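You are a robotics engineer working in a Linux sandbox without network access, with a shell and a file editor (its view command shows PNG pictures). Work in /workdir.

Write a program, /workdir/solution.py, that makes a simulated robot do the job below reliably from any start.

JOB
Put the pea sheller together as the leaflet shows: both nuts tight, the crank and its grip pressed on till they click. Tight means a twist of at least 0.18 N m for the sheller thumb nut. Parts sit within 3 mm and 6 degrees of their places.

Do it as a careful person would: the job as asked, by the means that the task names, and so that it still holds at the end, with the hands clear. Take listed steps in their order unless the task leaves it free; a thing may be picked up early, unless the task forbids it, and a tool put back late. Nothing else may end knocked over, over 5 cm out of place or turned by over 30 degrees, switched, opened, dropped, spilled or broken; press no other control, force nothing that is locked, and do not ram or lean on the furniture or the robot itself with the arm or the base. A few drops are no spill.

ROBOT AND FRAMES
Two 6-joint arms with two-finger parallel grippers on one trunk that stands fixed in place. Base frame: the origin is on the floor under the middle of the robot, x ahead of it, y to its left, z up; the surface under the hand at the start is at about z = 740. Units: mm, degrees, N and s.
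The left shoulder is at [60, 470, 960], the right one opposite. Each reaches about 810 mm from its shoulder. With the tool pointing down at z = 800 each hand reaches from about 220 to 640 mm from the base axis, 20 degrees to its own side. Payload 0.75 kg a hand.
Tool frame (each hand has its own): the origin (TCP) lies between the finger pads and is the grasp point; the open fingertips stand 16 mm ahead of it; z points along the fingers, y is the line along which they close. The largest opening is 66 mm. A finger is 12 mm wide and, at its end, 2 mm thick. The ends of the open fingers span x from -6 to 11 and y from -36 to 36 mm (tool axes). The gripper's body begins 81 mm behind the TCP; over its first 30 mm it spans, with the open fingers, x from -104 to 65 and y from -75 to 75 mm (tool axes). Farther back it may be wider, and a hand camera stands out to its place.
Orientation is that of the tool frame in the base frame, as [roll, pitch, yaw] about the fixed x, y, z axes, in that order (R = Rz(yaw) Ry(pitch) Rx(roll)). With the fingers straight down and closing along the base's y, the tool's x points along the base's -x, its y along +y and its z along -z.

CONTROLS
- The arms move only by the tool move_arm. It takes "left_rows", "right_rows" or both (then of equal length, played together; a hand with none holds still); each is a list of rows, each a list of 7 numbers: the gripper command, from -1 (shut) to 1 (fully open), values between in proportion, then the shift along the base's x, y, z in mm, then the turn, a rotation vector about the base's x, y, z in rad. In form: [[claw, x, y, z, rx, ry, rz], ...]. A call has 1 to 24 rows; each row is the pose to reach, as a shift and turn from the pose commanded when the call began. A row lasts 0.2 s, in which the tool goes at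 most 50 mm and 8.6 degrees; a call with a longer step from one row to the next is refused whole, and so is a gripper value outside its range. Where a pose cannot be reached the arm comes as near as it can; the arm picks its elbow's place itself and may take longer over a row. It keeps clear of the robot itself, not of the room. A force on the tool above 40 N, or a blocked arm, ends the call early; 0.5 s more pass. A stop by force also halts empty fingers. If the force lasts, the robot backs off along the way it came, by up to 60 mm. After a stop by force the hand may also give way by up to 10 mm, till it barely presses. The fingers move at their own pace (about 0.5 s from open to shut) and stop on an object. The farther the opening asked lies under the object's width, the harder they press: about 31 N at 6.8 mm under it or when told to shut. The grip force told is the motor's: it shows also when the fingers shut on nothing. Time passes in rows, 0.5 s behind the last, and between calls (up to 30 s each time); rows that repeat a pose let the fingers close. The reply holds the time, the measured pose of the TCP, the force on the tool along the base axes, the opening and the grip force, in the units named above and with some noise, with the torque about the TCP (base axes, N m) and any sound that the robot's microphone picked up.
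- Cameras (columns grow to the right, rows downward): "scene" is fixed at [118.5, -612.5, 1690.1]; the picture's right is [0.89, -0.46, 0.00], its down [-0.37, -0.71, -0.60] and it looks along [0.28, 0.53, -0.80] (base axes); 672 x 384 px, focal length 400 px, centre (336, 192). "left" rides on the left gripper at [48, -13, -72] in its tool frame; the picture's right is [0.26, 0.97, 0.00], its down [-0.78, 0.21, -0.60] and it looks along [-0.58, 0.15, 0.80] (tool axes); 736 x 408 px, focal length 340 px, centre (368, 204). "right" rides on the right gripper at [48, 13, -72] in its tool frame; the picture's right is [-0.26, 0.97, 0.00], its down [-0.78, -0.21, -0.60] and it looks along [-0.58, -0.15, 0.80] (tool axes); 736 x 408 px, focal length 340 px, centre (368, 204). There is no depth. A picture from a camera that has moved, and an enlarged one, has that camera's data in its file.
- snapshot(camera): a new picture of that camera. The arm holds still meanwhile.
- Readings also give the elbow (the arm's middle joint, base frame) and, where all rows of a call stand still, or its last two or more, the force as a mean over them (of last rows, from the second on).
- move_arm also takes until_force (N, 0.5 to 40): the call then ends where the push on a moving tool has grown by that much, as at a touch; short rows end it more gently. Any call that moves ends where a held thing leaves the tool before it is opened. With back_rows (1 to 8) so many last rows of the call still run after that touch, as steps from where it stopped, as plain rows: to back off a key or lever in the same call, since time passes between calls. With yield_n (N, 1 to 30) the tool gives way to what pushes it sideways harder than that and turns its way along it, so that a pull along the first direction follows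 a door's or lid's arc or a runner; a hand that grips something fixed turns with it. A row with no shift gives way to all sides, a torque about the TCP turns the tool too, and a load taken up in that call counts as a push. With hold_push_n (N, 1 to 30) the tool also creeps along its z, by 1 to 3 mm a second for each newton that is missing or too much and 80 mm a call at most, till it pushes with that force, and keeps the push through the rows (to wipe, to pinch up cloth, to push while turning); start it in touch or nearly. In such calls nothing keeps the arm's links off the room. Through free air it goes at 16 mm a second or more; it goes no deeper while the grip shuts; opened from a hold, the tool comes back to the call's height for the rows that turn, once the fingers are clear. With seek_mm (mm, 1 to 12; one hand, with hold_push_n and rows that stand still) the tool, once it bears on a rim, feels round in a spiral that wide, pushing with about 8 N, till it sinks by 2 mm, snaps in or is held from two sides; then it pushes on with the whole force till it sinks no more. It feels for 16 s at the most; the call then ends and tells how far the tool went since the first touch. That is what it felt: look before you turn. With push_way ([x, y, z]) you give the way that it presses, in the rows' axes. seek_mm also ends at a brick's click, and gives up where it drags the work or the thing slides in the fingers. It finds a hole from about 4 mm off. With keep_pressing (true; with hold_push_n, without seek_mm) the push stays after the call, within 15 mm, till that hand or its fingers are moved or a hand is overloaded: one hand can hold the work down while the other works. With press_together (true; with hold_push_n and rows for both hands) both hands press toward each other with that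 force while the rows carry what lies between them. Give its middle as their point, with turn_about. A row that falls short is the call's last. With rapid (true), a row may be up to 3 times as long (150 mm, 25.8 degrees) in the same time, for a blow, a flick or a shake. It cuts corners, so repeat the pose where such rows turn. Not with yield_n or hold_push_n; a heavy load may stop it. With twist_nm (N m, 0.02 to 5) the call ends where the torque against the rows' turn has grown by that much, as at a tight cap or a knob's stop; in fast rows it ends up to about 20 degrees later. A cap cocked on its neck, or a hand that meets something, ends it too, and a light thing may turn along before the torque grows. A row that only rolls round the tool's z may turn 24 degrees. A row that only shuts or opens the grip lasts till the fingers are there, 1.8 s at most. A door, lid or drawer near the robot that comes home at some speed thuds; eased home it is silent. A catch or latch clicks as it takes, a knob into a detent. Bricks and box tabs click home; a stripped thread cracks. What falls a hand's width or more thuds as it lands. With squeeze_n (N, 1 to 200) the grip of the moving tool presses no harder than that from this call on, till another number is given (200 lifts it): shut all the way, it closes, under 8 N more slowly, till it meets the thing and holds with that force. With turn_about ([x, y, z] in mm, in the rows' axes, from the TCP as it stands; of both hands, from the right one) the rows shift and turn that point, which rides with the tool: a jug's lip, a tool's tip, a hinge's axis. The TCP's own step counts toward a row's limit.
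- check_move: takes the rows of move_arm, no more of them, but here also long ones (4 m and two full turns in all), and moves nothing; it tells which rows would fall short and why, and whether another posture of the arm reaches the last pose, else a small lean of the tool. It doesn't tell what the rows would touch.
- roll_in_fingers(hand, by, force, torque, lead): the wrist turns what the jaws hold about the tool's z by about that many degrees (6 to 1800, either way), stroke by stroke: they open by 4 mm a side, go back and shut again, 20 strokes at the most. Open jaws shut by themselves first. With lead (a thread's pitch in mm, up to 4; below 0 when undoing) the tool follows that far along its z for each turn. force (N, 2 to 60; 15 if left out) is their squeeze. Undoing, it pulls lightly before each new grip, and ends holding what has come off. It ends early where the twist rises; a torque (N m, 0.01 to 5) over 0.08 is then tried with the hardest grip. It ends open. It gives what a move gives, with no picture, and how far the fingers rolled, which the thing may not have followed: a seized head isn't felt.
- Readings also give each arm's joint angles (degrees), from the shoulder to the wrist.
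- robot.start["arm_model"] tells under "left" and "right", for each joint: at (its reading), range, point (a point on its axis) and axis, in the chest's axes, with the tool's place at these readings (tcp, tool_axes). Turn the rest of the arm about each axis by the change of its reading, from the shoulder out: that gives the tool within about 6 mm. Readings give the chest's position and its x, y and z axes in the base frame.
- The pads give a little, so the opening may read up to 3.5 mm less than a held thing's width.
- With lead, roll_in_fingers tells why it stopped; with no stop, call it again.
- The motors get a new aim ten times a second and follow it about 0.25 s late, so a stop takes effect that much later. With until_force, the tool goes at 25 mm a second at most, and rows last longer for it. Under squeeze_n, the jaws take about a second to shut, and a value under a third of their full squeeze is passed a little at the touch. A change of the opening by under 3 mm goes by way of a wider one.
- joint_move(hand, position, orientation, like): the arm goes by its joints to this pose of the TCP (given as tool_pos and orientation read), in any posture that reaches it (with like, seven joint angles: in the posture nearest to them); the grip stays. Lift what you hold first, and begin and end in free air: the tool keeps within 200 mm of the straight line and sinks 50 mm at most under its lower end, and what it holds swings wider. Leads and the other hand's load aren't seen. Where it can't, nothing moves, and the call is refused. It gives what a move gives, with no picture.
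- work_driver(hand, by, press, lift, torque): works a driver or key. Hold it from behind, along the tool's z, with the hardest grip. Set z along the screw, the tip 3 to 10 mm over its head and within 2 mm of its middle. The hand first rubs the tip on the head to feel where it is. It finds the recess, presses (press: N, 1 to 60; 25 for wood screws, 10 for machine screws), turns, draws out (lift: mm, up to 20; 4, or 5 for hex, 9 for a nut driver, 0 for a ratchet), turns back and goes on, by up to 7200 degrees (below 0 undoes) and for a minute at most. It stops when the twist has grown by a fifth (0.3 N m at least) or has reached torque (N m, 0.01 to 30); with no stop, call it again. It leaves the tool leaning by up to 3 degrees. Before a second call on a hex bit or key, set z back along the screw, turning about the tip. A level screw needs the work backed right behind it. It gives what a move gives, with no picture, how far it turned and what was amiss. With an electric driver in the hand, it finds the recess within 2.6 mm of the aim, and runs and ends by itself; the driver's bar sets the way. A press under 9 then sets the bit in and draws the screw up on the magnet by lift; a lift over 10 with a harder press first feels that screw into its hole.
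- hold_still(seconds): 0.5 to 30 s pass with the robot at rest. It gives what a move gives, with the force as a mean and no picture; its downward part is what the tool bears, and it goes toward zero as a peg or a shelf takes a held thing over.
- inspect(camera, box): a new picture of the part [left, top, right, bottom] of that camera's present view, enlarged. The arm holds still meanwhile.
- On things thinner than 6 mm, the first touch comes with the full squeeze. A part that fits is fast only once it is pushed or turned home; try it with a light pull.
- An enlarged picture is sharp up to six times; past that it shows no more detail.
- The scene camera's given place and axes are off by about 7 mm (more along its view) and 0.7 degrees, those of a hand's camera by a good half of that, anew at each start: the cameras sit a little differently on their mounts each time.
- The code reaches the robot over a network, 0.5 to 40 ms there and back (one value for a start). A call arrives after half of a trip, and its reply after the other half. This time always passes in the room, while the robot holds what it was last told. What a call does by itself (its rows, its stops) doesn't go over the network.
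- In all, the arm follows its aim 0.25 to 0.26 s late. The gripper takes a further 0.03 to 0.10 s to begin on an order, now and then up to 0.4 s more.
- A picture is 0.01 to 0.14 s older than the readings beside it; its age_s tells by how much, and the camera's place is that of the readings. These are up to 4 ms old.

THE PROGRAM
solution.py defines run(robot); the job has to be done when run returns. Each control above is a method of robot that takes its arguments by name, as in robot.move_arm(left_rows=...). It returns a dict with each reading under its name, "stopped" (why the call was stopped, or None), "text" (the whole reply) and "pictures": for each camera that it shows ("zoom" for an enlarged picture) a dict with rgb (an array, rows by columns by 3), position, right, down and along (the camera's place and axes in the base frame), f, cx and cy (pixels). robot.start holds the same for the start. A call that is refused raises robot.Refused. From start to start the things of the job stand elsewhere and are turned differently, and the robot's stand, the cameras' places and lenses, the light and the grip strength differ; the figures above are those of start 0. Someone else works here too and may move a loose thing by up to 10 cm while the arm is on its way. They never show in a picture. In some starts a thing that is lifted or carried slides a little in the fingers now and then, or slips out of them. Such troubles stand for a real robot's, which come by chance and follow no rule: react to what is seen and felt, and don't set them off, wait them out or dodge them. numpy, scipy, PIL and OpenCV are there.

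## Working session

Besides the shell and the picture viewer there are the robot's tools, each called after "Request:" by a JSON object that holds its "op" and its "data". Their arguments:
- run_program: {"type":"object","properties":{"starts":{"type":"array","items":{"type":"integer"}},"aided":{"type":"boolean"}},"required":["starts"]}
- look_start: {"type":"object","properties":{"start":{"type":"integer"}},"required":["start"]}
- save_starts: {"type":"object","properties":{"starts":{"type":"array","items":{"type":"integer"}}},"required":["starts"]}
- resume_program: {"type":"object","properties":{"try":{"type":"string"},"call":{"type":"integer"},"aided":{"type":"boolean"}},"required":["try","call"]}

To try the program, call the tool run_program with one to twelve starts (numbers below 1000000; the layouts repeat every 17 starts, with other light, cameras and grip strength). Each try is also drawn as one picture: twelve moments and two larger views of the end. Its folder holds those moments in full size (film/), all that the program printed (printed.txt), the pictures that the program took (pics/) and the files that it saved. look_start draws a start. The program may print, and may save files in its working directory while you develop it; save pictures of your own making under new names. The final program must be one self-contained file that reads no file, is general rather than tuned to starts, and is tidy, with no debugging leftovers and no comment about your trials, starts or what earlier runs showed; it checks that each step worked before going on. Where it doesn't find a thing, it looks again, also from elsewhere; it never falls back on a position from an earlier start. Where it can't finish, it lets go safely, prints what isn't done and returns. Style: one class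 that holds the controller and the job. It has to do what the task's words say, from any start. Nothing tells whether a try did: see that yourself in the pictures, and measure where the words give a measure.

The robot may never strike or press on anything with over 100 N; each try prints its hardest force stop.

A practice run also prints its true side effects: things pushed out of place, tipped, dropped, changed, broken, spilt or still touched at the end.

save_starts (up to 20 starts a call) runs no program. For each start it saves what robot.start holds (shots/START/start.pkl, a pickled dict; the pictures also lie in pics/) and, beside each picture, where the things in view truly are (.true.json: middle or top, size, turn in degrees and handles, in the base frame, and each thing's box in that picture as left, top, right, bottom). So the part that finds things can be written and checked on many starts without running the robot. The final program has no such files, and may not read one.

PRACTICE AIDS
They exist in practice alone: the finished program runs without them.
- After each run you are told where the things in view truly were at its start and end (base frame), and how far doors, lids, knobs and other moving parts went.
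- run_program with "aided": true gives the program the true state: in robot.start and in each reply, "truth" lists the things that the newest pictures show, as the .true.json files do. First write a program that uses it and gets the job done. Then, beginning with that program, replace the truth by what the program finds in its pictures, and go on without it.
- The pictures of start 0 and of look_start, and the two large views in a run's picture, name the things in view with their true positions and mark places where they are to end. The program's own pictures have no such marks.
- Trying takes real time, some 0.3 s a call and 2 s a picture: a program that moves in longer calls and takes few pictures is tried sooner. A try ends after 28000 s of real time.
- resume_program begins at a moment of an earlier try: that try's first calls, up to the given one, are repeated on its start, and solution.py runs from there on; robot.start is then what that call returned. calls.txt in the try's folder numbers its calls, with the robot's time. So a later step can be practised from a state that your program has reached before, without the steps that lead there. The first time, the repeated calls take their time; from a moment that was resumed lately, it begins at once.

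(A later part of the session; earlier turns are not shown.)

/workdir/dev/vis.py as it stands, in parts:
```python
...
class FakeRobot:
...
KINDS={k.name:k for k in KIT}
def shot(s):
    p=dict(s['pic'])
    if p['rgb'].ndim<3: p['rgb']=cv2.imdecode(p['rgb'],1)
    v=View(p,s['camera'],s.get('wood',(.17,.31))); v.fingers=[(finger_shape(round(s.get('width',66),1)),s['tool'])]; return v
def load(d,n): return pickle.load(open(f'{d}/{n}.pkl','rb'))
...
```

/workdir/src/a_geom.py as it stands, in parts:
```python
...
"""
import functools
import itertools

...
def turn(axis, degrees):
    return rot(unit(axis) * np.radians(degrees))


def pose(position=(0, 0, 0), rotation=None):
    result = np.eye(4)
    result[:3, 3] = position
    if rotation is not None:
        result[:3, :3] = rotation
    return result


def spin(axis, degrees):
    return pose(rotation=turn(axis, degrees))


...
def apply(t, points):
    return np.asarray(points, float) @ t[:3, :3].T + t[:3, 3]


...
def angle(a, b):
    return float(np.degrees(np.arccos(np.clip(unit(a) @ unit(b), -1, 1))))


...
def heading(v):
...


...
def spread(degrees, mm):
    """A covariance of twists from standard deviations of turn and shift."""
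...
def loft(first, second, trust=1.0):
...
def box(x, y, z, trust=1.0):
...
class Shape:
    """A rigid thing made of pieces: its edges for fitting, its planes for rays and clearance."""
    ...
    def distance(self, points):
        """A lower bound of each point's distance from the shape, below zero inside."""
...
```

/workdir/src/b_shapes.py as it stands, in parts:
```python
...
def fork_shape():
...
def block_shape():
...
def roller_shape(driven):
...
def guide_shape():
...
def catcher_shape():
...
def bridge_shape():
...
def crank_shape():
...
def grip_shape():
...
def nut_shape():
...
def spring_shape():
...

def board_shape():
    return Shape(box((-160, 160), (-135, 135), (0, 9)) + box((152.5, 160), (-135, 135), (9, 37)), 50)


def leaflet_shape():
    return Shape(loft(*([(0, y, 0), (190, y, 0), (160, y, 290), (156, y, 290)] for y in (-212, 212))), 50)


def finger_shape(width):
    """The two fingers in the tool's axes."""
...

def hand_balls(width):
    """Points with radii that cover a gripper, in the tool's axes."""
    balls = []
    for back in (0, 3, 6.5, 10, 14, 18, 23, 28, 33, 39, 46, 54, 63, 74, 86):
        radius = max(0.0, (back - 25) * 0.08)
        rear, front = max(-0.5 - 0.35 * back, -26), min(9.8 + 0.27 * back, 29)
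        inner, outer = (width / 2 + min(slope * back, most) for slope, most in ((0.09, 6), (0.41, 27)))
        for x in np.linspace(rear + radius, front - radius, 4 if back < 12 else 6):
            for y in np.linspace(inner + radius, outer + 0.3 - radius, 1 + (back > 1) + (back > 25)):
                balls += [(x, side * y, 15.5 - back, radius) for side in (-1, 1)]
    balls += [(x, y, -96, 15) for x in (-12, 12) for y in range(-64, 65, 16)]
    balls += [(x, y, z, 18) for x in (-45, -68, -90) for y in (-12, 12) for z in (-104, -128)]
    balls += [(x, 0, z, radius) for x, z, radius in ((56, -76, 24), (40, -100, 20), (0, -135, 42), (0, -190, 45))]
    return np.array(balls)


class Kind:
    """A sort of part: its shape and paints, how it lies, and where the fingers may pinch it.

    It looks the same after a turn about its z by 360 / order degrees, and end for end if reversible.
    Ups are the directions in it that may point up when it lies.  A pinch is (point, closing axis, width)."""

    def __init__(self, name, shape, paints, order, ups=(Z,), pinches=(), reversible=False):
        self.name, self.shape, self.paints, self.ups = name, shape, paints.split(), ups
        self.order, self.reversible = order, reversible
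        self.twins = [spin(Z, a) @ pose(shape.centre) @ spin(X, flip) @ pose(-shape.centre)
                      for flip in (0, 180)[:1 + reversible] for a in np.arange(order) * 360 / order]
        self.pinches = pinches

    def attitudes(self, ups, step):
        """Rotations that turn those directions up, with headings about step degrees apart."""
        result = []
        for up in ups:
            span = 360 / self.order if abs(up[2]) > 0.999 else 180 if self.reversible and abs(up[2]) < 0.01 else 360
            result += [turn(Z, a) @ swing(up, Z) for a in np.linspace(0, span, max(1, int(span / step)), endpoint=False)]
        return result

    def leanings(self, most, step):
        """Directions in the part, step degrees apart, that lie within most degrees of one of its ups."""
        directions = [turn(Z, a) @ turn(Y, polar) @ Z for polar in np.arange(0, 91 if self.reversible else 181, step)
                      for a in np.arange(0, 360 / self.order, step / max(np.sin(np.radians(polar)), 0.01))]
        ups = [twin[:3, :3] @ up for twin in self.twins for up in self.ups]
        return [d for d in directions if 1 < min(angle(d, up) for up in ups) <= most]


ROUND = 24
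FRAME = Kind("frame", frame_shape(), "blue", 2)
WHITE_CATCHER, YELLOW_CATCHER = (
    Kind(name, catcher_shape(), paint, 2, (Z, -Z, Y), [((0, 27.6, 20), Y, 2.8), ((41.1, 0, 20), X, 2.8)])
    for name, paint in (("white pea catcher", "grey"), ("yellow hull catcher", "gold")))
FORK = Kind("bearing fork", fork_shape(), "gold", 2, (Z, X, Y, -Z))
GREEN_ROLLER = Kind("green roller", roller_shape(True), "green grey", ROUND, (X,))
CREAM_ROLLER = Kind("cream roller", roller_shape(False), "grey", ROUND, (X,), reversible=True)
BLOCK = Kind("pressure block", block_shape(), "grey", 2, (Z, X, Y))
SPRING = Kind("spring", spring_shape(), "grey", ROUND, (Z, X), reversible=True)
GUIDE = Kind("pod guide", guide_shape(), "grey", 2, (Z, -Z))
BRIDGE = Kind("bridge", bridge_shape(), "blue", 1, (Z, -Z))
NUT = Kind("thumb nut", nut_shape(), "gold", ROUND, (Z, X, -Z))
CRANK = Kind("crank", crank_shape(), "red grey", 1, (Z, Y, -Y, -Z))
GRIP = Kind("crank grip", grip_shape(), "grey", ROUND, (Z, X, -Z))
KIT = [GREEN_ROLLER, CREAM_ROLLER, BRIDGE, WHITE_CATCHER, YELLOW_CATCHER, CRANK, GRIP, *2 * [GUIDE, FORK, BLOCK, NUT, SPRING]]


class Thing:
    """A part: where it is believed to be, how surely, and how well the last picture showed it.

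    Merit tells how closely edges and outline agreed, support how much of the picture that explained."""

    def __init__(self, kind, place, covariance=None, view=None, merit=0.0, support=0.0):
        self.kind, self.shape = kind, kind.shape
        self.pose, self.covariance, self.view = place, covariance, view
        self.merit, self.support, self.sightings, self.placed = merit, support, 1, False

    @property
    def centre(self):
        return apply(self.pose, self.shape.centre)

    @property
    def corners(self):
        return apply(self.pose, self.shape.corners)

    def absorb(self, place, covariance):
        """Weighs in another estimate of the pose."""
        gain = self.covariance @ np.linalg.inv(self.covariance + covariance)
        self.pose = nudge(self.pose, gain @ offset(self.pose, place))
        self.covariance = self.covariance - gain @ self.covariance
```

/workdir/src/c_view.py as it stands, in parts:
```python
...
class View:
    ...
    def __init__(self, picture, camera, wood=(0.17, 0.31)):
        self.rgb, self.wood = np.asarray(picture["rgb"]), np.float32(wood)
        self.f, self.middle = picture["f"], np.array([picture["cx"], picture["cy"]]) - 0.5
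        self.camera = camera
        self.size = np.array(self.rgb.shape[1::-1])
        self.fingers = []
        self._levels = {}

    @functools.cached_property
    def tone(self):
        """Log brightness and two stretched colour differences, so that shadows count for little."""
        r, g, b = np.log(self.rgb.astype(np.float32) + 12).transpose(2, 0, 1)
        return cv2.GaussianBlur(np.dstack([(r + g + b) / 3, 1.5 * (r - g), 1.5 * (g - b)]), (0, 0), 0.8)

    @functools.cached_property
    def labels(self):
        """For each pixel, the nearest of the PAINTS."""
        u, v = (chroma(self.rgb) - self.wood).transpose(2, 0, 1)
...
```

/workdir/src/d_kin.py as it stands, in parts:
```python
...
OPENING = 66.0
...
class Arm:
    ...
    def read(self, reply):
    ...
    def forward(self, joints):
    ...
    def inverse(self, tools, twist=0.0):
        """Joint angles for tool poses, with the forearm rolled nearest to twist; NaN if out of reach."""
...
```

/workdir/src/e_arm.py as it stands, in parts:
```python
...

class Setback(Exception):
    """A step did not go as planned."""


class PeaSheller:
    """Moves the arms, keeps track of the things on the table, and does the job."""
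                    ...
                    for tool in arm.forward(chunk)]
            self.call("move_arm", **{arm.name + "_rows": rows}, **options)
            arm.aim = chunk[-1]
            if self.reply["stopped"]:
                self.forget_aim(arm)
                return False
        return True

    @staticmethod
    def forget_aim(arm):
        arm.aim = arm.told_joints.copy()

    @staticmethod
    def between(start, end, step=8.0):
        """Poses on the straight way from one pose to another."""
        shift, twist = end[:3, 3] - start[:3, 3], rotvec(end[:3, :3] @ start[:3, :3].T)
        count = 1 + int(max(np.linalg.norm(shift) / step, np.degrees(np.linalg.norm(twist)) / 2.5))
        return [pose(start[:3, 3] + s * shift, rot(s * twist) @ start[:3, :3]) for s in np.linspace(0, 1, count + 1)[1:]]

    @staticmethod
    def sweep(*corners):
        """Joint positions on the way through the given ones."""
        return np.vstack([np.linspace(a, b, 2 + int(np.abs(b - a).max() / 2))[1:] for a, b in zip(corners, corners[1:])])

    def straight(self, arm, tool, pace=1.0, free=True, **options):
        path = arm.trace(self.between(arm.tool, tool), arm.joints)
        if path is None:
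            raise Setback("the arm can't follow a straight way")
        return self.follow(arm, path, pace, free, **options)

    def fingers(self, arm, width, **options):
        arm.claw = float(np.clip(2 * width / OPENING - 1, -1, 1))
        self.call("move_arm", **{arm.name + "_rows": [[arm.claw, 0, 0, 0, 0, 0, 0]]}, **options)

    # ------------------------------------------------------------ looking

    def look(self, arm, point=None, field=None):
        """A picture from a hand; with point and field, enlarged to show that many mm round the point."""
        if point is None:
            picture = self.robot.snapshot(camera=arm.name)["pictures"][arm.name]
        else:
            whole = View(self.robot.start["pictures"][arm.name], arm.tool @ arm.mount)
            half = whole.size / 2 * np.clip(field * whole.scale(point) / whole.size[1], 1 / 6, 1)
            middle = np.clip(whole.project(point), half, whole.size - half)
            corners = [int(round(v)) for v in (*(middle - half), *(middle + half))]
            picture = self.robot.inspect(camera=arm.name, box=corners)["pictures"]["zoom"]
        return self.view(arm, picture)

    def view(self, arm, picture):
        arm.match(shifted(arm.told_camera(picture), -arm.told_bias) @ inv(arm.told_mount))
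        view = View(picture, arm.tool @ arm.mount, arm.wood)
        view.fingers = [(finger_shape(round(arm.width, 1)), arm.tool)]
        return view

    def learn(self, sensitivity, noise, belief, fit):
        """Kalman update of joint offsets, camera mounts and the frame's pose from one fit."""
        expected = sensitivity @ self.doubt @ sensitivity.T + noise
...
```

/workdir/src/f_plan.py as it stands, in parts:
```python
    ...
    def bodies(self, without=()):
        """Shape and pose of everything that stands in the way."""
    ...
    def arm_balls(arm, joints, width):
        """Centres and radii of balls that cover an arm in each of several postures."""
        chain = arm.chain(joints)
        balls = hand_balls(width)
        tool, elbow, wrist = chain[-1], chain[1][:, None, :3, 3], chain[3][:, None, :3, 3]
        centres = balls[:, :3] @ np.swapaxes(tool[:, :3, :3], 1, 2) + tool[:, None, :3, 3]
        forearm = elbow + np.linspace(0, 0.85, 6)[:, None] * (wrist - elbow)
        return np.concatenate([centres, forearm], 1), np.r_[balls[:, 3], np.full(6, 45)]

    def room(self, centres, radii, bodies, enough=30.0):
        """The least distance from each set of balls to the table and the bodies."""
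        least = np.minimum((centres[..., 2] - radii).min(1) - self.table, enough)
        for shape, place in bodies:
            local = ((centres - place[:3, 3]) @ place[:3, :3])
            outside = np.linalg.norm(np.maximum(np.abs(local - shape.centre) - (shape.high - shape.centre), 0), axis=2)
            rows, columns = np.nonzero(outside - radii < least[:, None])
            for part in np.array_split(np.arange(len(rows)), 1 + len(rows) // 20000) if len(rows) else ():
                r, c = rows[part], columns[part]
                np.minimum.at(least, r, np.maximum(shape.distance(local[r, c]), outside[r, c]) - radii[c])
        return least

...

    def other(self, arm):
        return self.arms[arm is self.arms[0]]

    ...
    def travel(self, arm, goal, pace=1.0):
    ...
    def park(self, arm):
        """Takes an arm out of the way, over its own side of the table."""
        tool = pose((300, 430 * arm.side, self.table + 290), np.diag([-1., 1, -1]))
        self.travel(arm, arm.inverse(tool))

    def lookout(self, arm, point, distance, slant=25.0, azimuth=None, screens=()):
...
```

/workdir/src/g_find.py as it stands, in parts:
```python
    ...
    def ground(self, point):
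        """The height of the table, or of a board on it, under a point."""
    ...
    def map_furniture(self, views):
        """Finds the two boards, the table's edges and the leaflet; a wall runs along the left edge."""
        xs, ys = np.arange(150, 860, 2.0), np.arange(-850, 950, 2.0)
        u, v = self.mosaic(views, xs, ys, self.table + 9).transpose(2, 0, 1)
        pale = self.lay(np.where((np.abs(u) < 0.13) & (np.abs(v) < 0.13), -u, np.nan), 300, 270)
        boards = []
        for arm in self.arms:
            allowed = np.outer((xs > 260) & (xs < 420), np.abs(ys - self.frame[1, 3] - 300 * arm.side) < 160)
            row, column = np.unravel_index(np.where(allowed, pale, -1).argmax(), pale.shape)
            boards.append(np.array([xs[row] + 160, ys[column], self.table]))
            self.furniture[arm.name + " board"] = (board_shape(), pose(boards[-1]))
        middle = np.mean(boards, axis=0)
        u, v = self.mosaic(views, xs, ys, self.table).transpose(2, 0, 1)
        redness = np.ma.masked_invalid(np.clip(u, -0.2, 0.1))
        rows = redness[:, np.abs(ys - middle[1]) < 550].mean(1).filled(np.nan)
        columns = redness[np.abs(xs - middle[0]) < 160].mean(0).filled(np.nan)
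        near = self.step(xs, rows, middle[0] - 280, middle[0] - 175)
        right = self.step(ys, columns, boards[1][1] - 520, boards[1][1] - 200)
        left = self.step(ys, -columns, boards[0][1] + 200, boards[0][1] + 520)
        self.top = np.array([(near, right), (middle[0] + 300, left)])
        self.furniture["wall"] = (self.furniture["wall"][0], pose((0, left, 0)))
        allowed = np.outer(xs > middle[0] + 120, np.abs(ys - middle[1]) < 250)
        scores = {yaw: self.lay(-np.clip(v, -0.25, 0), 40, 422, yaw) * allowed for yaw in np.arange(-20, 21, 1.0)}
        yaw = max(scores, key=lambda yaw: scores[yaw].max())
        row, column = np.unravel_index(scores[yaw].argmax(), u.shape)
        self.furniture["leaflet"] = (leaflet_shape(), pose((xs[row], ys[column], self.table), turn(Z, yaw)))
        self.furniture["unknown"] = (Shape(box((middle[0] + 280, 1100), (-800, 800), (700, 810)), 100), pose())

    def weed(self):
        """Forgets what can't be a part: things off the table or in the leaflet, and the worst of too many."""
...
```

View /workdir/v/a.png

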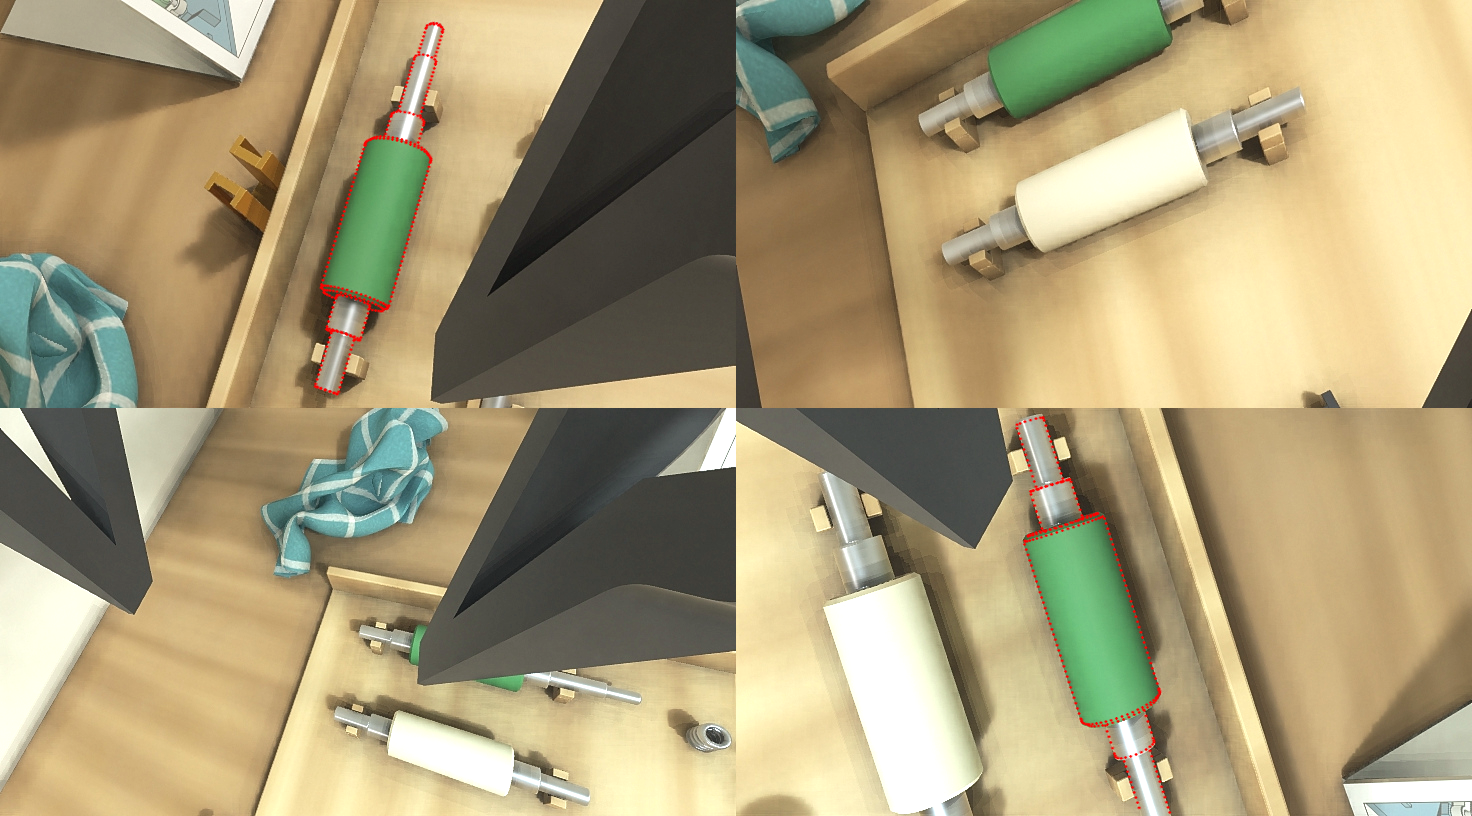

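```bash
cd /workdir && python3 - <<'E'
import re
p='src/b_shapes.py'; s=open(p).read()
s=s.replace('''def board_shape():
    return Shape(box((-160, 160), (-135, 135), (0, 9)) + box((152.5, 160), (-135, 135), (9, 37)), 50)


def leaflet_shape():
    return Shape(loft(*([(0, y, 0), (190, y, 0), (160, y, 290), (156, y, 290)] for y in (-212, 212))), 50)


def finger_shape(width):''','''@functools.cache
def finger_shape(width):''')
s=s.replace('def hand_balls(width):','@functools.cache\ndef hand_balls(width):')
s=s.replace('''class Kind:''','''Pinch = collections.namedtuple("Pinch", "point axis width cost pads", defaults=(0.0, ((3.5, 0, 10), (3.5, 0, 12.5))))
Grasp = collections.namedtuple("Grasp", "tool width cost")


class Kind:''')
s=s.replace('''    Ups are the directions in it that may point up when it lies.  A pinch is (point, closing axis, width)."""

    def __init__(self, name, shape, paints, order, ups=(Z,), pinches=(), reversible=False):''','''    Ups are the directions in it that may point up when it lies; it is put down with the first one up."""

    def __init__(self, name, shape, paints, order, ups=(Z,), pinches=(), reversible=False):''')
s=s.replace('''        self.twins = [spin(Z, a) @ pose(shape.centre) @ spin(X, flip) @ pose(-shape.centre)
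                      for flip in (0, 180)[:1 + reversible] for a in np.arange(order) * 360 / order]
        self.pinches = pinches
''','''        self.twins = np.array([spin(Z, a) @ pose(shape.centre) @ spin(X, flip) @ pose(-shape.centre)
                               for flip in (0, 180)[:1 + reversible] for a in np.arange(order) * 360 / order])
        self.pinches = [Pinch(*pinch) for pinch in pinches]

    @functools.cached_property
    def grasps(self):
        """The tool poses, in the part, from which nothing but the pads touches it."""
        result = []
        for pinch in self.pinches:
            balls = hand_balls(pinch.width + 2)
            balls = np.vstack([balls - (0, 0, back, 0) for back in (0, 8, 20)])
            for degrees, side, pad in itertools.product(range(0, 360, 15), (1, -1), pinch.pads):
                way = turn(pinch.axis, degrees) @ (-Z if abs(pinch.axis[2]) < 0.5 else X)
                rotation = np.c_[np.cross(side * pinch.axis, way), side * pinch.axis, way]
                tool = pose(pinch.point - rotation @ pad, rotation)
                if (self.shape.distance(apply(tool, balls[:, :3])) - balls[:, 3]).min() > 0.3:
                    result.append(Grasp(tool, pinch.width, pinch.cost + (pad != pinch.pads[0])))
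        return result
''')
a=s.index('WHITE_CATCHER, YELLOW_CATCHER = ('); b=s.index('KIT = [')
s=s[:a]+'''WHITE_CATCHER, YELLOW_CATCHER = (
    Kind(name, catcher_shape(), paint, 2, (Z, -Z, Y), [((0, 27.6, 20), Y, 2.8), ((41.1, 0, 20), X, 2.8, 0.5), ((0, 0, 12), Y, 58, 4)])
    for name, paint in (("white pea catcher", "grey"), ("yellow hull catcher", "gold")))
FORK = Kind("bearing fork", fork_shape(), "gold", 2, (Z, X, Y, -Z),
            [((0, 10.3, 40), X, 20), ((0, 10.3, 24), X, 20, 2), ((8, 0, 40), Y, 30, 2), ((8, 0, 26), Y, 30, 2.5)])
GREEN_ROLLER, CREAM_ROLLER = (
    Kind(name, roller_shape(driven), paints, ROUND, (X,), [((0, 0, z), Y, 30, abs(z) / 12) for z in (0, -11, 11, -22, 22)], not driven)
    for name, paints, driven in (("green roller", "green grey", True), ("cream roller", "grey", False)))
BLOCK = Kind("pressure block", block_shape(), "grey", 2, (Z, X, Y),
             [((0, 0, 10), X, 20), ((0, 7, 8), X, 20, 1.5), ((0, -7, 8), X, 20, 1.5), ((8, 0, 8), Y, 30, 3)])
SPRING = Kind("spring", spring_shape(), "grey", ROUND, (Z, X), [((0, 0, 11), Y, 13)], True)
GUIDE = Kind("pod guide", guide_shape(), "grey", 2, (Z, -Z),
             [((0, 0, 21), X, 50), ((23.6, 0, 24), X, 2.8, 2), ((39, 0, 7), Y, 7.8, 3)])
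BRIDGE = Kind("bridge", bridge_shape(), "blue", 1, (Z, -Z),
              [((0, 0, 17), Y, 10.8), ((18, 0, 17), Y, 10.8, 2), ((-18, 0, 17), Y, 10.8, 2), ((0, 1.35, 5), Y, 54.9, 5)])
NUT = Kind("thumb nut", nut_shape(), "gold", ROUND, (Z, X, -Z), [((0, 0, 11.3), Y, 26, 0, ((1.5, 0, 9.5), (3.5, 0, 11.5)))])
CRANK = Kind("crank", crank_shape(), "red grey", 1, (Z, Y, -Y, -Z),
             [((0, 0, 13), Y, 24), ((0, 0, 16), X, 24, 2), ((0, 0, 11.2), Z, 22.3, 3)])
GRIP = Kind("crank grip", grip_shape(), "grey", ROUND, (Z, X, -Z), [((0, 0, 31), Y, 22), ((0, 0, 14), Y, 19, 2)])
'''+s[b:]
s=s.replace('''

class Thing:''','''
BOARD = Shape(box((-160, 160), (-135, 135), (0, 9)), 50)
BOARD_RIM = Shape(box((152.5, 160), (-135, 135), (9, 37)), 50)
CRADLES = Shape(box((-13, 13), (-68, -56), (-17, 3)) + box((-13, 13), (56, 68), (-17, 3)), 50)
LEAFLET = Shape(loft(*([(0, y, 0), (190, y, 0), (160, y, 290), (156, y, 290)] for y in (-212, 212))), 50)


class Seat:
    """A part's place on the frame, and the marks on its way in.

    Coming along way, the part can first catch on something at each of those distances from its place."""

    def __init__(self, kind, position, marks, rotation=None, way=-Z):
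        self.kind, self.place, self.marks, self.way = kind, pose(position, rotation), marks, way
        self.thing = None


def leaflet_steps():
    level = turn(Y, 90)
    return [[Seat(WHITE_CATCHER, (0, -64.1, 10.5), [6]), Seat(YELLOW_CATCHER, (0, 64.1, 10.5), [6])],
            [Seat(FORK, (x, 0, 59.2), [81]) for x in (-62, 62)],
            [Seat(GREEN_ROLLER, (0, 0, 73), [42.5], level)],
            [Seat(CREAM_ROLLER, (0, 0, 103), [12.5], level)],
            [Seat(BLOCK, (x, 0, 108), [32.2]) for x in (-62, 62)],
            [Seat(SPRING, (x, 0, 121.7), [10.4]) for x in (-62, 62)],
            [Seat(GUIDE, (0, y, 69.4), [20.1]) for y in (-42, 42)],
            [Seat(BRIDGE, (0, 0, 140.2), [24.8])],
            [Seat(NUT, (x, 20, 148.2), [16.8]) for x in (-62, 62)],
            [Seat(CRANK, (82, 0, 73), [18.2], level, -X)],
            [Seat(GRIP, (91, 0, 21), [19.5], level, -X)]]


class Thing:''')
open(p,'w').write(s)
p='src/a_geom.py'; s=open(p).read()
s=s.replace('import functools\n','import collections\nimport functools\n'); open(p,'w').write(s)

p='src/g_find.py'; s=open(p).read()
a=s.index('        boards = []\n'); b=s.index('        middle = np.mean(boards')
s=s[:a]+'''        sides = [np.where(np.outer((xs > 260) & (xs < 420), np.abs(ys - self.frame[1, 3] - 300 * arm.side) < 160), pale, -1)
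                 for arm in self.arms]
        row = sum(side.max(1) for side in sides).argmax()
        boards = [np.array([xs[row] + 160, ys[side[row].argmax()], self.table]) for side in sides]
        for arm, board in zip(self.arms, boards):
            self.furniture[arm.name + " board"], self.furniture[arm.name + " rim"] = (BOARD, pose(board)), (BOARD_RIM, pose(board))
'''+s[b:]
s=s.replace('leaflet_shape()','LEAFLET')
open(p,'w').write(s)
E
cat > dev/t12.py <<'E'
exec(open('/workdir/dev/vis.py').read())
for k in dict.fromkeys(KIT):
    t=time.time(); print(k.name,len(k.grasps),len(k.twins),round(time.time()-t,2))
for d in sorted(glob.glob('runs/014_*')):
    n=int(d.split('start')[1]); st=load(d,'state'); S=load(d,'shots')
    if st['frame'] is None or not st['views']: continue
    j=PeaSheller(FakeRobot(n)); j.frame=st['frame']; j.map_furniture([shot(S[i]) for i in st['views']])
    print(n,j.top.ravel(),[(k,v[1][:2,3]) for k,v in j.furniture.items() if 'board' in k or 'leaf' in k],[apply(t['pose'],(0,0,0)) for t in st['things'] if 'green' in t['name']])
E
python3 dev/t12.py
```

```text
green roller 364 24 0.46
cream roller 400 48 0.38
bridge 200 1 0.12
white pea catcher 144 2 0.16
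yellow hull catcher 144 2 0.16
crank 222 1 0.19
crank grip 178 24 0.09
pod guide 138 2 0.17
bearing fork 384 2 0.31
pressure block 384 2 0.21
thumb nut 96 24 0.04
spring 96 48 0.03
14 [ 287. -491.  796.  843.] [('left board', array([496., 472.])), ('right board', array([ 496., -128.])), ('leaflet', array([710., 186.]))] [array([614.22, 494.17, 766.67])]
2 [ 291. -681.  800.  641.] [('left board', array([500., 274.])), ('right board', array([ 500., -324.])), ('leaflet', array([704., -32.]))] [array([614.53, 293.38, 757.25])]
3 [ 291. -591.  798.  745.] [('left board', array([498., 376.])), ('right board', array([ 498., -228.])), ('leaflet', array([704., 118.]))] [array([613.43, 399.27, 760.85])]
5 [ 241. -641.  746.  691.] [('left board', array([446., 324.])), ('right board', array([ 446., -278.])), ('leaflet', array([662.,  20.]))] [array([562.69, 344.5 , 757.37])]
8 [ 291. -699.  800.  639.] [('left board', array([500., 266.])), ('right board', array([ 500., -328.])), ('leaflet', array([704., -26.]))] [array([617.64, 284.53, 765.92])]
```

```bash
cd /workdir && cat > src/h_grasp.py <<'E'

    # ------------------------------------------------------------ choosing grasps

    @staticmethod
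    def strain(arm, tools):
        """How awkward each tool pose is for an arm (infinite if it won't do), and the joint angles."""
        joints = np.full(tools.shape[:-2] + (6,), np.nan)
        downward = tools[..., 2, 2] < -0.3
        joints[downward] = arm.inverse(tools[downward])
        slack, bend = arm.slack(joints), np.abs(joints[..., 4])
        tilt = np.degrees(np.arccos(np.clip(-tools[..., 2, 2], -1, 1)))
        costs = (tilt / 35) ** 2 + np.maximum(18 - slack, 0) / 6 + np.maximum(25 - bend, 0) / 6
        return np.where((slack > 1) & (bend > 7), costs, np.inf), joints

    def rate(self, arm, thing, tools, width, exit, gap):
        """The cost of pinching a part with each tool pose, coming and going both empty and with the part."""
        costs, joints = self.strain(arm, tools)
        least = np.full(len(tools), 6.0)
        opened = min(width + 2 * gap, OPENING)
        for back, share, opening in ((0, 0, opened), (15, 0, opened), (STANDOFF, 0, opened), (0, 0.4, width), (0, 1, width)):
            live = np.flatnonzero(np.isfinite(costs))
            more, moved = self.strain(arm, pose(share * exit) @ tools[live] @ pose((0, 0, -back)))
            costs[live] = np.where(np.abs(moved - joints[live]).max(1) < 45, np.maximum(costs[live], more), np.inf)
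            moved, live = moved[np.isfinite(costs[live])], live[np.isfinite(costs[live])]
            least[live] = np.minimum(least[live], self.clearance(arm, moved, opening, [thing], alone=True, enough=6))
            costs[least < 0.5] = np.inf
        return costs + (6 - least) ** 2 / 8

    def options(self, arm, thing, place, exit=30 * Z, gap=4.0, allowed=True):
        """For each of a part's grasps, the least cost of using it at a place, and the tool pose for that."""
        grasps = thing.kind.grasps
        tools = place @ thing.kind.twins @ np.array([grasp.tool for grasp in grasps])[:, None]
        widths, costs = np.array([grasp.width for grasp in grasps]), np.full(tools.shape[:2], np.inf)
        for width in np.unique(widths):
            rows = (widths == width) & allowed
            costs[rows] = self.rate(arm, thing, tools[rows].reshape(-1, 4, 4), width, exit, gap).reshape(-1, tools.shape[1])
        turning = np.einsum("ij,cnij->cn", arm.tool[:3, :3], tools[..., :3, :3])
        costs += 0.15 * (3 - turning)
        return costs.min(1), tools[np.arange(len(tools)), costs.argmin(1)]

    def exit(self, seat):
        """The shift that takes a part from its seat to where it is lined up."""
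        return -self.frame[:3, :3] @ seat.way * (seat.marks[0] + 12)

    def seat_costs(self, thing, seat):
        """For each arm, the cost of setting a part in its seat with each grasp."""
        ways = np.array([grasp.tool[:3, 2] for grasp in thing.kind.grasps])
        allowed = True
        if thing.kind is NUT:
            allowed = (ways[:, 2] < -0.999) & np.array([grasp.cost == 0 for grasp in NUT.grasps])
        elif thing.kind in (CRANK, GRIP):
            allowed = ways[:, 2] < -0.45
        return {arm: self.options(arm, thing, self.frame @ seat.place, self.exit(seat), 2.5, allowed)[0] for arm in self.arms}

    def spots(self, thing, keep_out=()):
        """Poses in which a part could be put down on level ground, well away from everything."""
        kind, middle = thing.kind, np.mean([self.furniture[arm.name + " board"][1][:3, 3] for arm in self.arms], axis=0)
        points = kind.shape.points[::1 + len(kind.shape.points) // 60]
        places = []
        for x, y, rotation in itertools.product(np.arange(self.top[0, 0] + 35, middle[0] + 125, 30),
                                                middle[1] + np.arange(-420, 421, 30), kind.attitudes(kind.ups[:1], 30)):
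            corners = (kind.shape.corners - kind.shape.centre) @ rotation.T
            low, high = corners.min(0) - 8 + (x, y, 0), corners.max(0) + 8 + (x, y, 0)
            levels = {self.ground((a, b, 0)) for a in (low[0], high[0]) for b in (low[1], high[1])}
            if len(levels) == 1 and low[0] > self.top[0, 0] + 12:
                places.append(pose((x, y, levels.pop() - corners[:, 2].min()) - rotation @ kind.shape.centre, rotation))
        places = np.array(places)
        centres = points @ np.swapaxes(places[:, :3, :3], 1, 2) + places[:, None, :3, 3]
        around = self.bodies([thing]) + [body for name, body in self.furniture.items() if "board" not in name]
        return places[self.room(centres, np.zeros(len(points)), around + list(keep_out), 20) >= 20]

    def rough_costs(self, arm, kind, places, costs):
        """For each place, the least of costs plus strain over the grasps, with no regard to clearance."""
        tools = np.array([grasp.tool for grasp in kind.grasps])
        upright = (places[0] @ kind.twins @ tools[:, None])[..., 2, 2].min(1) < -0.6
        chosen = [k for k in np.argsort(costs) if upright[k] and np.isfinite(costs[k])][:50]
        least = np.full(len(places), np.inf)
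        for k in chosen:
            least = np.minimum(least, costs[k] + self.strain(arm, places[:, None] @ kind.twins @ tools[k])[0].min(1))
        return least

    def plan(self, thing, goal=None, keep_out=(), patience=4.0):
        """The next move of a part: arm, grasp, tool pose to take it, and a spot to put it down, if any.

        Goal holds the costs at the seat.  The part is put down on the way only if that saves more than patience."""
        grasps = thing.kind.grasps
        base = np.array([grasp.cost for grasp in grasps])
        picks = {arm: self.options(arm, thing, thing.pose) for arm in self.arms}
        plans = []

        def offer(arm, costs, spot=None):
            k = np.argmin(base + picks[arm][0] + costs)
            plans.append(((base + picks[arm][0] + costs)[k], Plan(arm, grasps[k], picks[arm][1][k], spot)))

        for arm in self.arms if goal else ():
            offer(arm, goal[arm])
        if not any(cost < patience + 4 for cost, _ in plans):
            places = self.spots(thing, keep_out)
            places = places[::1 + len(places) // 250]
            onward = 25 + np.linalg.norm(places[:, :3, 3] - (self.frame if goal else thing.pose)[:3, 3], axis=1) / 60
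            finish = np.min([onward] + [self.rough_costs(arm, thing.kind, places, base + goal[arm]) for arm in goal or ()], axis=0)
            for arm in self.arms:
                totals = self.rough_costs(arm, thing.kind, places, base + picks[arm][0]) + finish + onward / 10
                for k in [k for k in np.argsort(totals)[:5] if np.isfinite(totals[k])]:
                    rest = min([onward[k]] + [(base + costs + self.options(other, thing, places[k], allowed=np.isfinite(costs))[0]).min()
                                              for other, costs in (goal or {}).items()])
                    offer(arm, patience + rest + self.options(arm, thing, places[k], allowed=np.isfinite(picks[arm][0]))[0], places[k])
        cost, best = min(plans, key=lambda pair: pair[0], default=(np.inf, None))
        if not np.isfinite(cost):
            raise Setback("no grasp reaches the " + thing.kind.name)
        return best
E
python3 - <<'E'
p='/workdir/src/f_plan.py'; s=open(p).read()
a=s.index('    def room('); b=s.index('    def other(')
s=s[:a]+'''    @staticmethod
    def room(centres, radii, bodies, enough=30.0):
        """The least distance from each set of balls to the bodies."""
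        least = np.full(len(centres), float(enough))
        centres = centres.astype(np.float32)
        lows, highs = (centres - radii[:, None]).min(1), (centres + radii[:, None]).max(1)
        for shape, place in bodies:
            corners = apply(place, shape.corners)
            near = np.flatnonzero(((lows < corners.max(0) + enough) & (highs > corners.min(0) - enough)).all(1))
            local = (centres[near] - np.float32(place[:3, 3])) @ np.float32(place[:3, :3])
            outside = np.maximum(np.abs(local - np.float32(shape.centre)) - np.float32(shape.high - shape.centre), 0)
            outside = np.sqrt(np.einsum("nki,nki->nk", outside, outside))
            rows, columns = np.nonzero(outside - radii < least[near, None])
            for part in np.array_split(np.arange(len(rows)), 1 + len(rows) // 5000) if len(rows) else ():
                r, c = rows[part], columns[part]
                depth = np.maximum(shape.distance(local[r, c]), np.where(outside[r, c] > 0, outside[r, c], -np.inf))
                np.minimum.at(least, near[r], depth - radii[c])
        return least

    def clearance(self, arm, joints, width=None, without=(), alone=False, enough=30.0):
        """How far an arm stays from everything in each posture; alone leaves out its load and the other arm."""
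        joints = np.atleast_2d(joints)
        centres, radii = self.arm_balls(arm, joints, arm.width if width is None else width)
        if arm.load is not None and not alone:
            points = apply(arm.hold, arm.load.shape.points[::1 + len(arm.load.shape.points) // 200])
            tools = arm.forward(joints)
            centres = np.concatenate([centres, points @ np.swapaxes(tools[:, :3, :3], 1, 2) + tools[:, None, :3, 3]], 1)
            radii = np.r_[radii, np.zeros(len(points))]
        least = self.room(centres, radii, self.bodies(without) + list(self.furniture.values()), enough)
        least = np.minimum(least, (centres[..., 2] - radii).min(1) - self.table)
        other = self.other(arm)
        return least if alone else np.minimum(least, self.apart(centres, radii, other, other.joints[None], other.width) - 15)

    def apart(self, centres, radii, arm, joints, width):
        """The least distance from each set of balls to an arm in one posture, or in one for each set."""
        theirs, their_radii = self.arm_balls(arm, joints, width)
        ours, some = ((r > 3) | (np.arange(len(r)) % 12 == 0) for r in (radii, their_radii))
        gaps = np.linalg.norm(centres[:, ours, None] - theirs[:, None, some], axis=3)
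        return (gaps - radii[ours, None] - their_radii[some]).min((1, 2))

'''+s[b:]
s=s.replace('balls = hand_balls(width)','balls = hand_balls(round(width, 1))')
s=s.replace('''        self.travel(arm, arm.inverse(tool))
''','''        if np.linalg.norm(arm.tool[:3, 3] - tool[:3, 3]) > 40:
            self.travel(arm, arm.inverse(tool))
''')
open(p,'w').write(s)
p='/workdir/src/e_arm.py'; s=open(p).read()
s=s.replace('''class Setback(Exception):''','''STANDOFF = 40.0
Plan = collections.namedtuple("Plan", "arm grasp tool spot")


class Setback(Exception):''')
open(p,'w').write(s)
E
cat > dev/sim.py <<'E'
exec(open('/workdir/dev/vis.py').read())
NM={'bearing fork':'fork','green roller':'green','cream roller':'cream','pressure block':'block','spring':'spring','pod guide':'guide','bridge':'bridge','thumb nut':'nut','crank':'sheller crank','crank grip':'grip','white pea catcher':'white','yellow hull catcher':'yellow'}
def world(d):
    n=int(d.split('start')[1]); st=load(d,'state'); S=load(d,'shots')
    j=PeaSheller(FakeRobot(n)); j.frame=st['frame']; j.map_furniture([shot(S[i]) for i in st['views']])
    j.things=[Thing(KINDS[t['name']],t['pose'],t['cov'],None,t['merit']) for t in st['things']]
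    j.weed()
    for t in j.things:
        t.covariance=t.covariance+spread(0,10); j.rest(t)
    return j
E
cat > dev/t13.py <<'E'
exec(open('/workdir/dev/sim.py').read())
j=world(sys.argv[1]); c=np.mean([j.furniture[a.name+' board'][1][1,3] for a in j.arms])
j.frame=pose((375,np.clip(85,c-10,c+75) if c>-7 else 30,j.table),turn(Z,-90)); print(j.frame[:3,3])
for step in leaflet_steps():
  for seat in step:
    T=[t for t in j.things if t.kind is seat.kind and not t.placed]
    if not T: print('none',seat.kind.name); continue
    th=T[0]; t0=time.process_time(); goal=j.seat_costs(th,seat); t1=time.process_time()
    print(th.kind.name,th.centre,'seat',[round(g.min(),1) for g in goal.values()],round(t1-t0,1))
    for k in range(3):
        t0=time.process_time()
        try: p=j.plan(th,goal,patience=4+4*k)
        except Setback as e: print('   ',e); break
        g=p.grasp; gi=[i for i,x in enumerate(th.kind.grasps) if x is g][0]
        print('    ',p.arm.name,'pad',apply(g.tool,(3.5,0,10)),'way',g.tool[:3,2],'w',g.width,'picktilt',round(angle(p.tool[:3,2],-Z)),'seatcost',round(goal[p.arm][gi],1),'spot',None if p.spot is None else (p.spot[:3,3],round(heading(p.spot[:3,0]))),round(time.process_time()-t0,1))
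        if p.spot is None: break
        th.pose=p.spot
    th.pose=j.frame@seat.place; th.placed=True
E
python3 dev/t13.py runs/014_start3
```

```text
[375.    85.   739.71]
white pea catcher [ 345.98 -384.66  760.86] seat [np.float64(0.3), np.float64(1.7)] 0.4
     right pad [ 0.  27.6 20. ] way [ 0.26  0.   -0.97] w 2.8 picktilt 10 seatcost 4.0 spot None 0.1
yellow hull catcher [ 466.97 -153.07  763.51] seat [np.float64(1.6), np.float64(inf)] 0.3
     right pad [ 0.  27.6 20. ] way [ 0.  0. -1.] w 2.8 picktilt 0 seatcost inf spot (array([ 446.  , -136.  ,  748.71]), 0) 0.7
     right pad [ 0.  27.6 20. ] way [ 0.  0. -1.] w 2.8 picktilt 0 seatcost inf spot (array([ 446.  , -136.  ,  748.71]), 0) 0.8
     right pad [ 0.  27.6 20. ] way [ 0.  0. -1.] w 2.8 picktilt 0 seatcost inf spot (array([ 446.  , -136.  ,  748.71]), 0) 0.8
bearing fork [564.56 193.63 754.84] seat [np.float64(0.4), np.float64(inf)] 0.7
    no grasp reaches the bearing fork
bearing fork [675.39 393.83 764.94] seat [np.float64(0.4), np.float64(0.9)] 0.4
     left pad [ 8.  0. 40.] way [ 0.26  0.   -0.97] w 30 picktilt 19 seatcost inf spot (array([386.  , 284.  , 748.71]), 60) 0.9
     left pad [ 0.  10.3 40. ] way [ 0.  0. -1.] w 20 picktilt 0 seatcost 0.4 spot None 0.1
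green roller [613.47 387.29 765.79] seat [np.float64(0.9), np.float64(2.0)] 3.0
     left pad [0. 0. 0.] way [ 0.97  0.   -0.26] w 30 picktilt 24 seatcost 1.3 spot None 0.4
cream roller [544.41 397.66 765.85] seat [np.float64(0.3), np.float64(1.0)] 7.2
     left pad [0. 0. 0.] way [1. 0. 0.] w 30 picktilt 5 seatcost 0.3 spot None 1.1
pressure block [426.29 346.17 762.44] seat [np.float64(0.3), np.float64(inf)] 0.5
     left pad [ 0.   0.  12.5] way [ 0.  0. -1.] w 20 picktilt 6 seatcost 0.3 spot None 0.1
pressure block [312.76 295.59 751.79] seat [np.float64(0.3), np.float64(0.9)] 0.5
     left pad [ 0.   0.  12.5] way [ 0.  0. -1.] w 20 picktilt 0 seatcost 0.3 spot None 0.1
spring [468.72 202.5  748.47] seat [np.float64(0.6), np.float64(inf)] 1.1
     left pad [ 0.  0. 11.] way [ 0.  0. -1.] w 13 picktilt 5 seatcost 1.1 spot None 0.6
spring [325.7  213.58 748.52] seat [np.float64(0.6), np.float64(1.4)] 1.2
     left pad [ 0.  0. 11.] way [ 0.  0. -1.] w 13 picktilt 5 seatcost 1.1 spot None 0.4
pod guide [361.39 -69.83 760.19] seat [np.float64(0.0), np.float64(1.6)] 0.6
     right pad [23.6  0.  24. ] way [ 0.    0.26 -0.97] w 2.8 picktilt 16 seatcost 1.7 spot None 0.1
pod guide [ 594.53 -331.59  763.22] seat [np.float64(0.5), np.float64(5.9)] 0.3
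     right pad [23.6  0.  24. ] way [ 0.    0.5  -0.87] w 2.8 picktilt 31 seatcost 6.7 spot None 1.0
bridge [ 456.95 -363.3   753.93] seat [np.float64(0.3), np.float64(1.1)] 0.3
     right pad [ 0.  0. 17.] way [-0.5   0.   -0.87] w 10.8 picktilt 31 seatcost 1.1 spot None 0.1
thumb nut [347.17 103.8  748.24] seat [np.float64(0.1), np.float64(inf)] 0.1
    no grasp reaches the thumb nut
none thumb nut
crank [458.19 -34.99 754.16] seat [np.float64(inf), np.float64(1.1)] 0.2
     right pad [ 0.  0. 13.] way [-0.26  0.   -0.97] w 24 picktilt 15 seatcost inf spot (array([ 373.5 , -204.35,  748.71]), -60) 0.7
     right pad [ 0.  0. 13.] way [ 0.71  0.   -0.71] w 24 picktilt 45 seatcost 2.0 spot None 0.0
crank grip [ 538.51 -231.74  768.76] seat [np.float64(inf), np.float64(1.1)] 0.3
     right pad [ 0.  0. 31.] way [ 0.71  0.   -0.71] w 22 picktilt 46 seatcost 2.0 spot None 0.3
```

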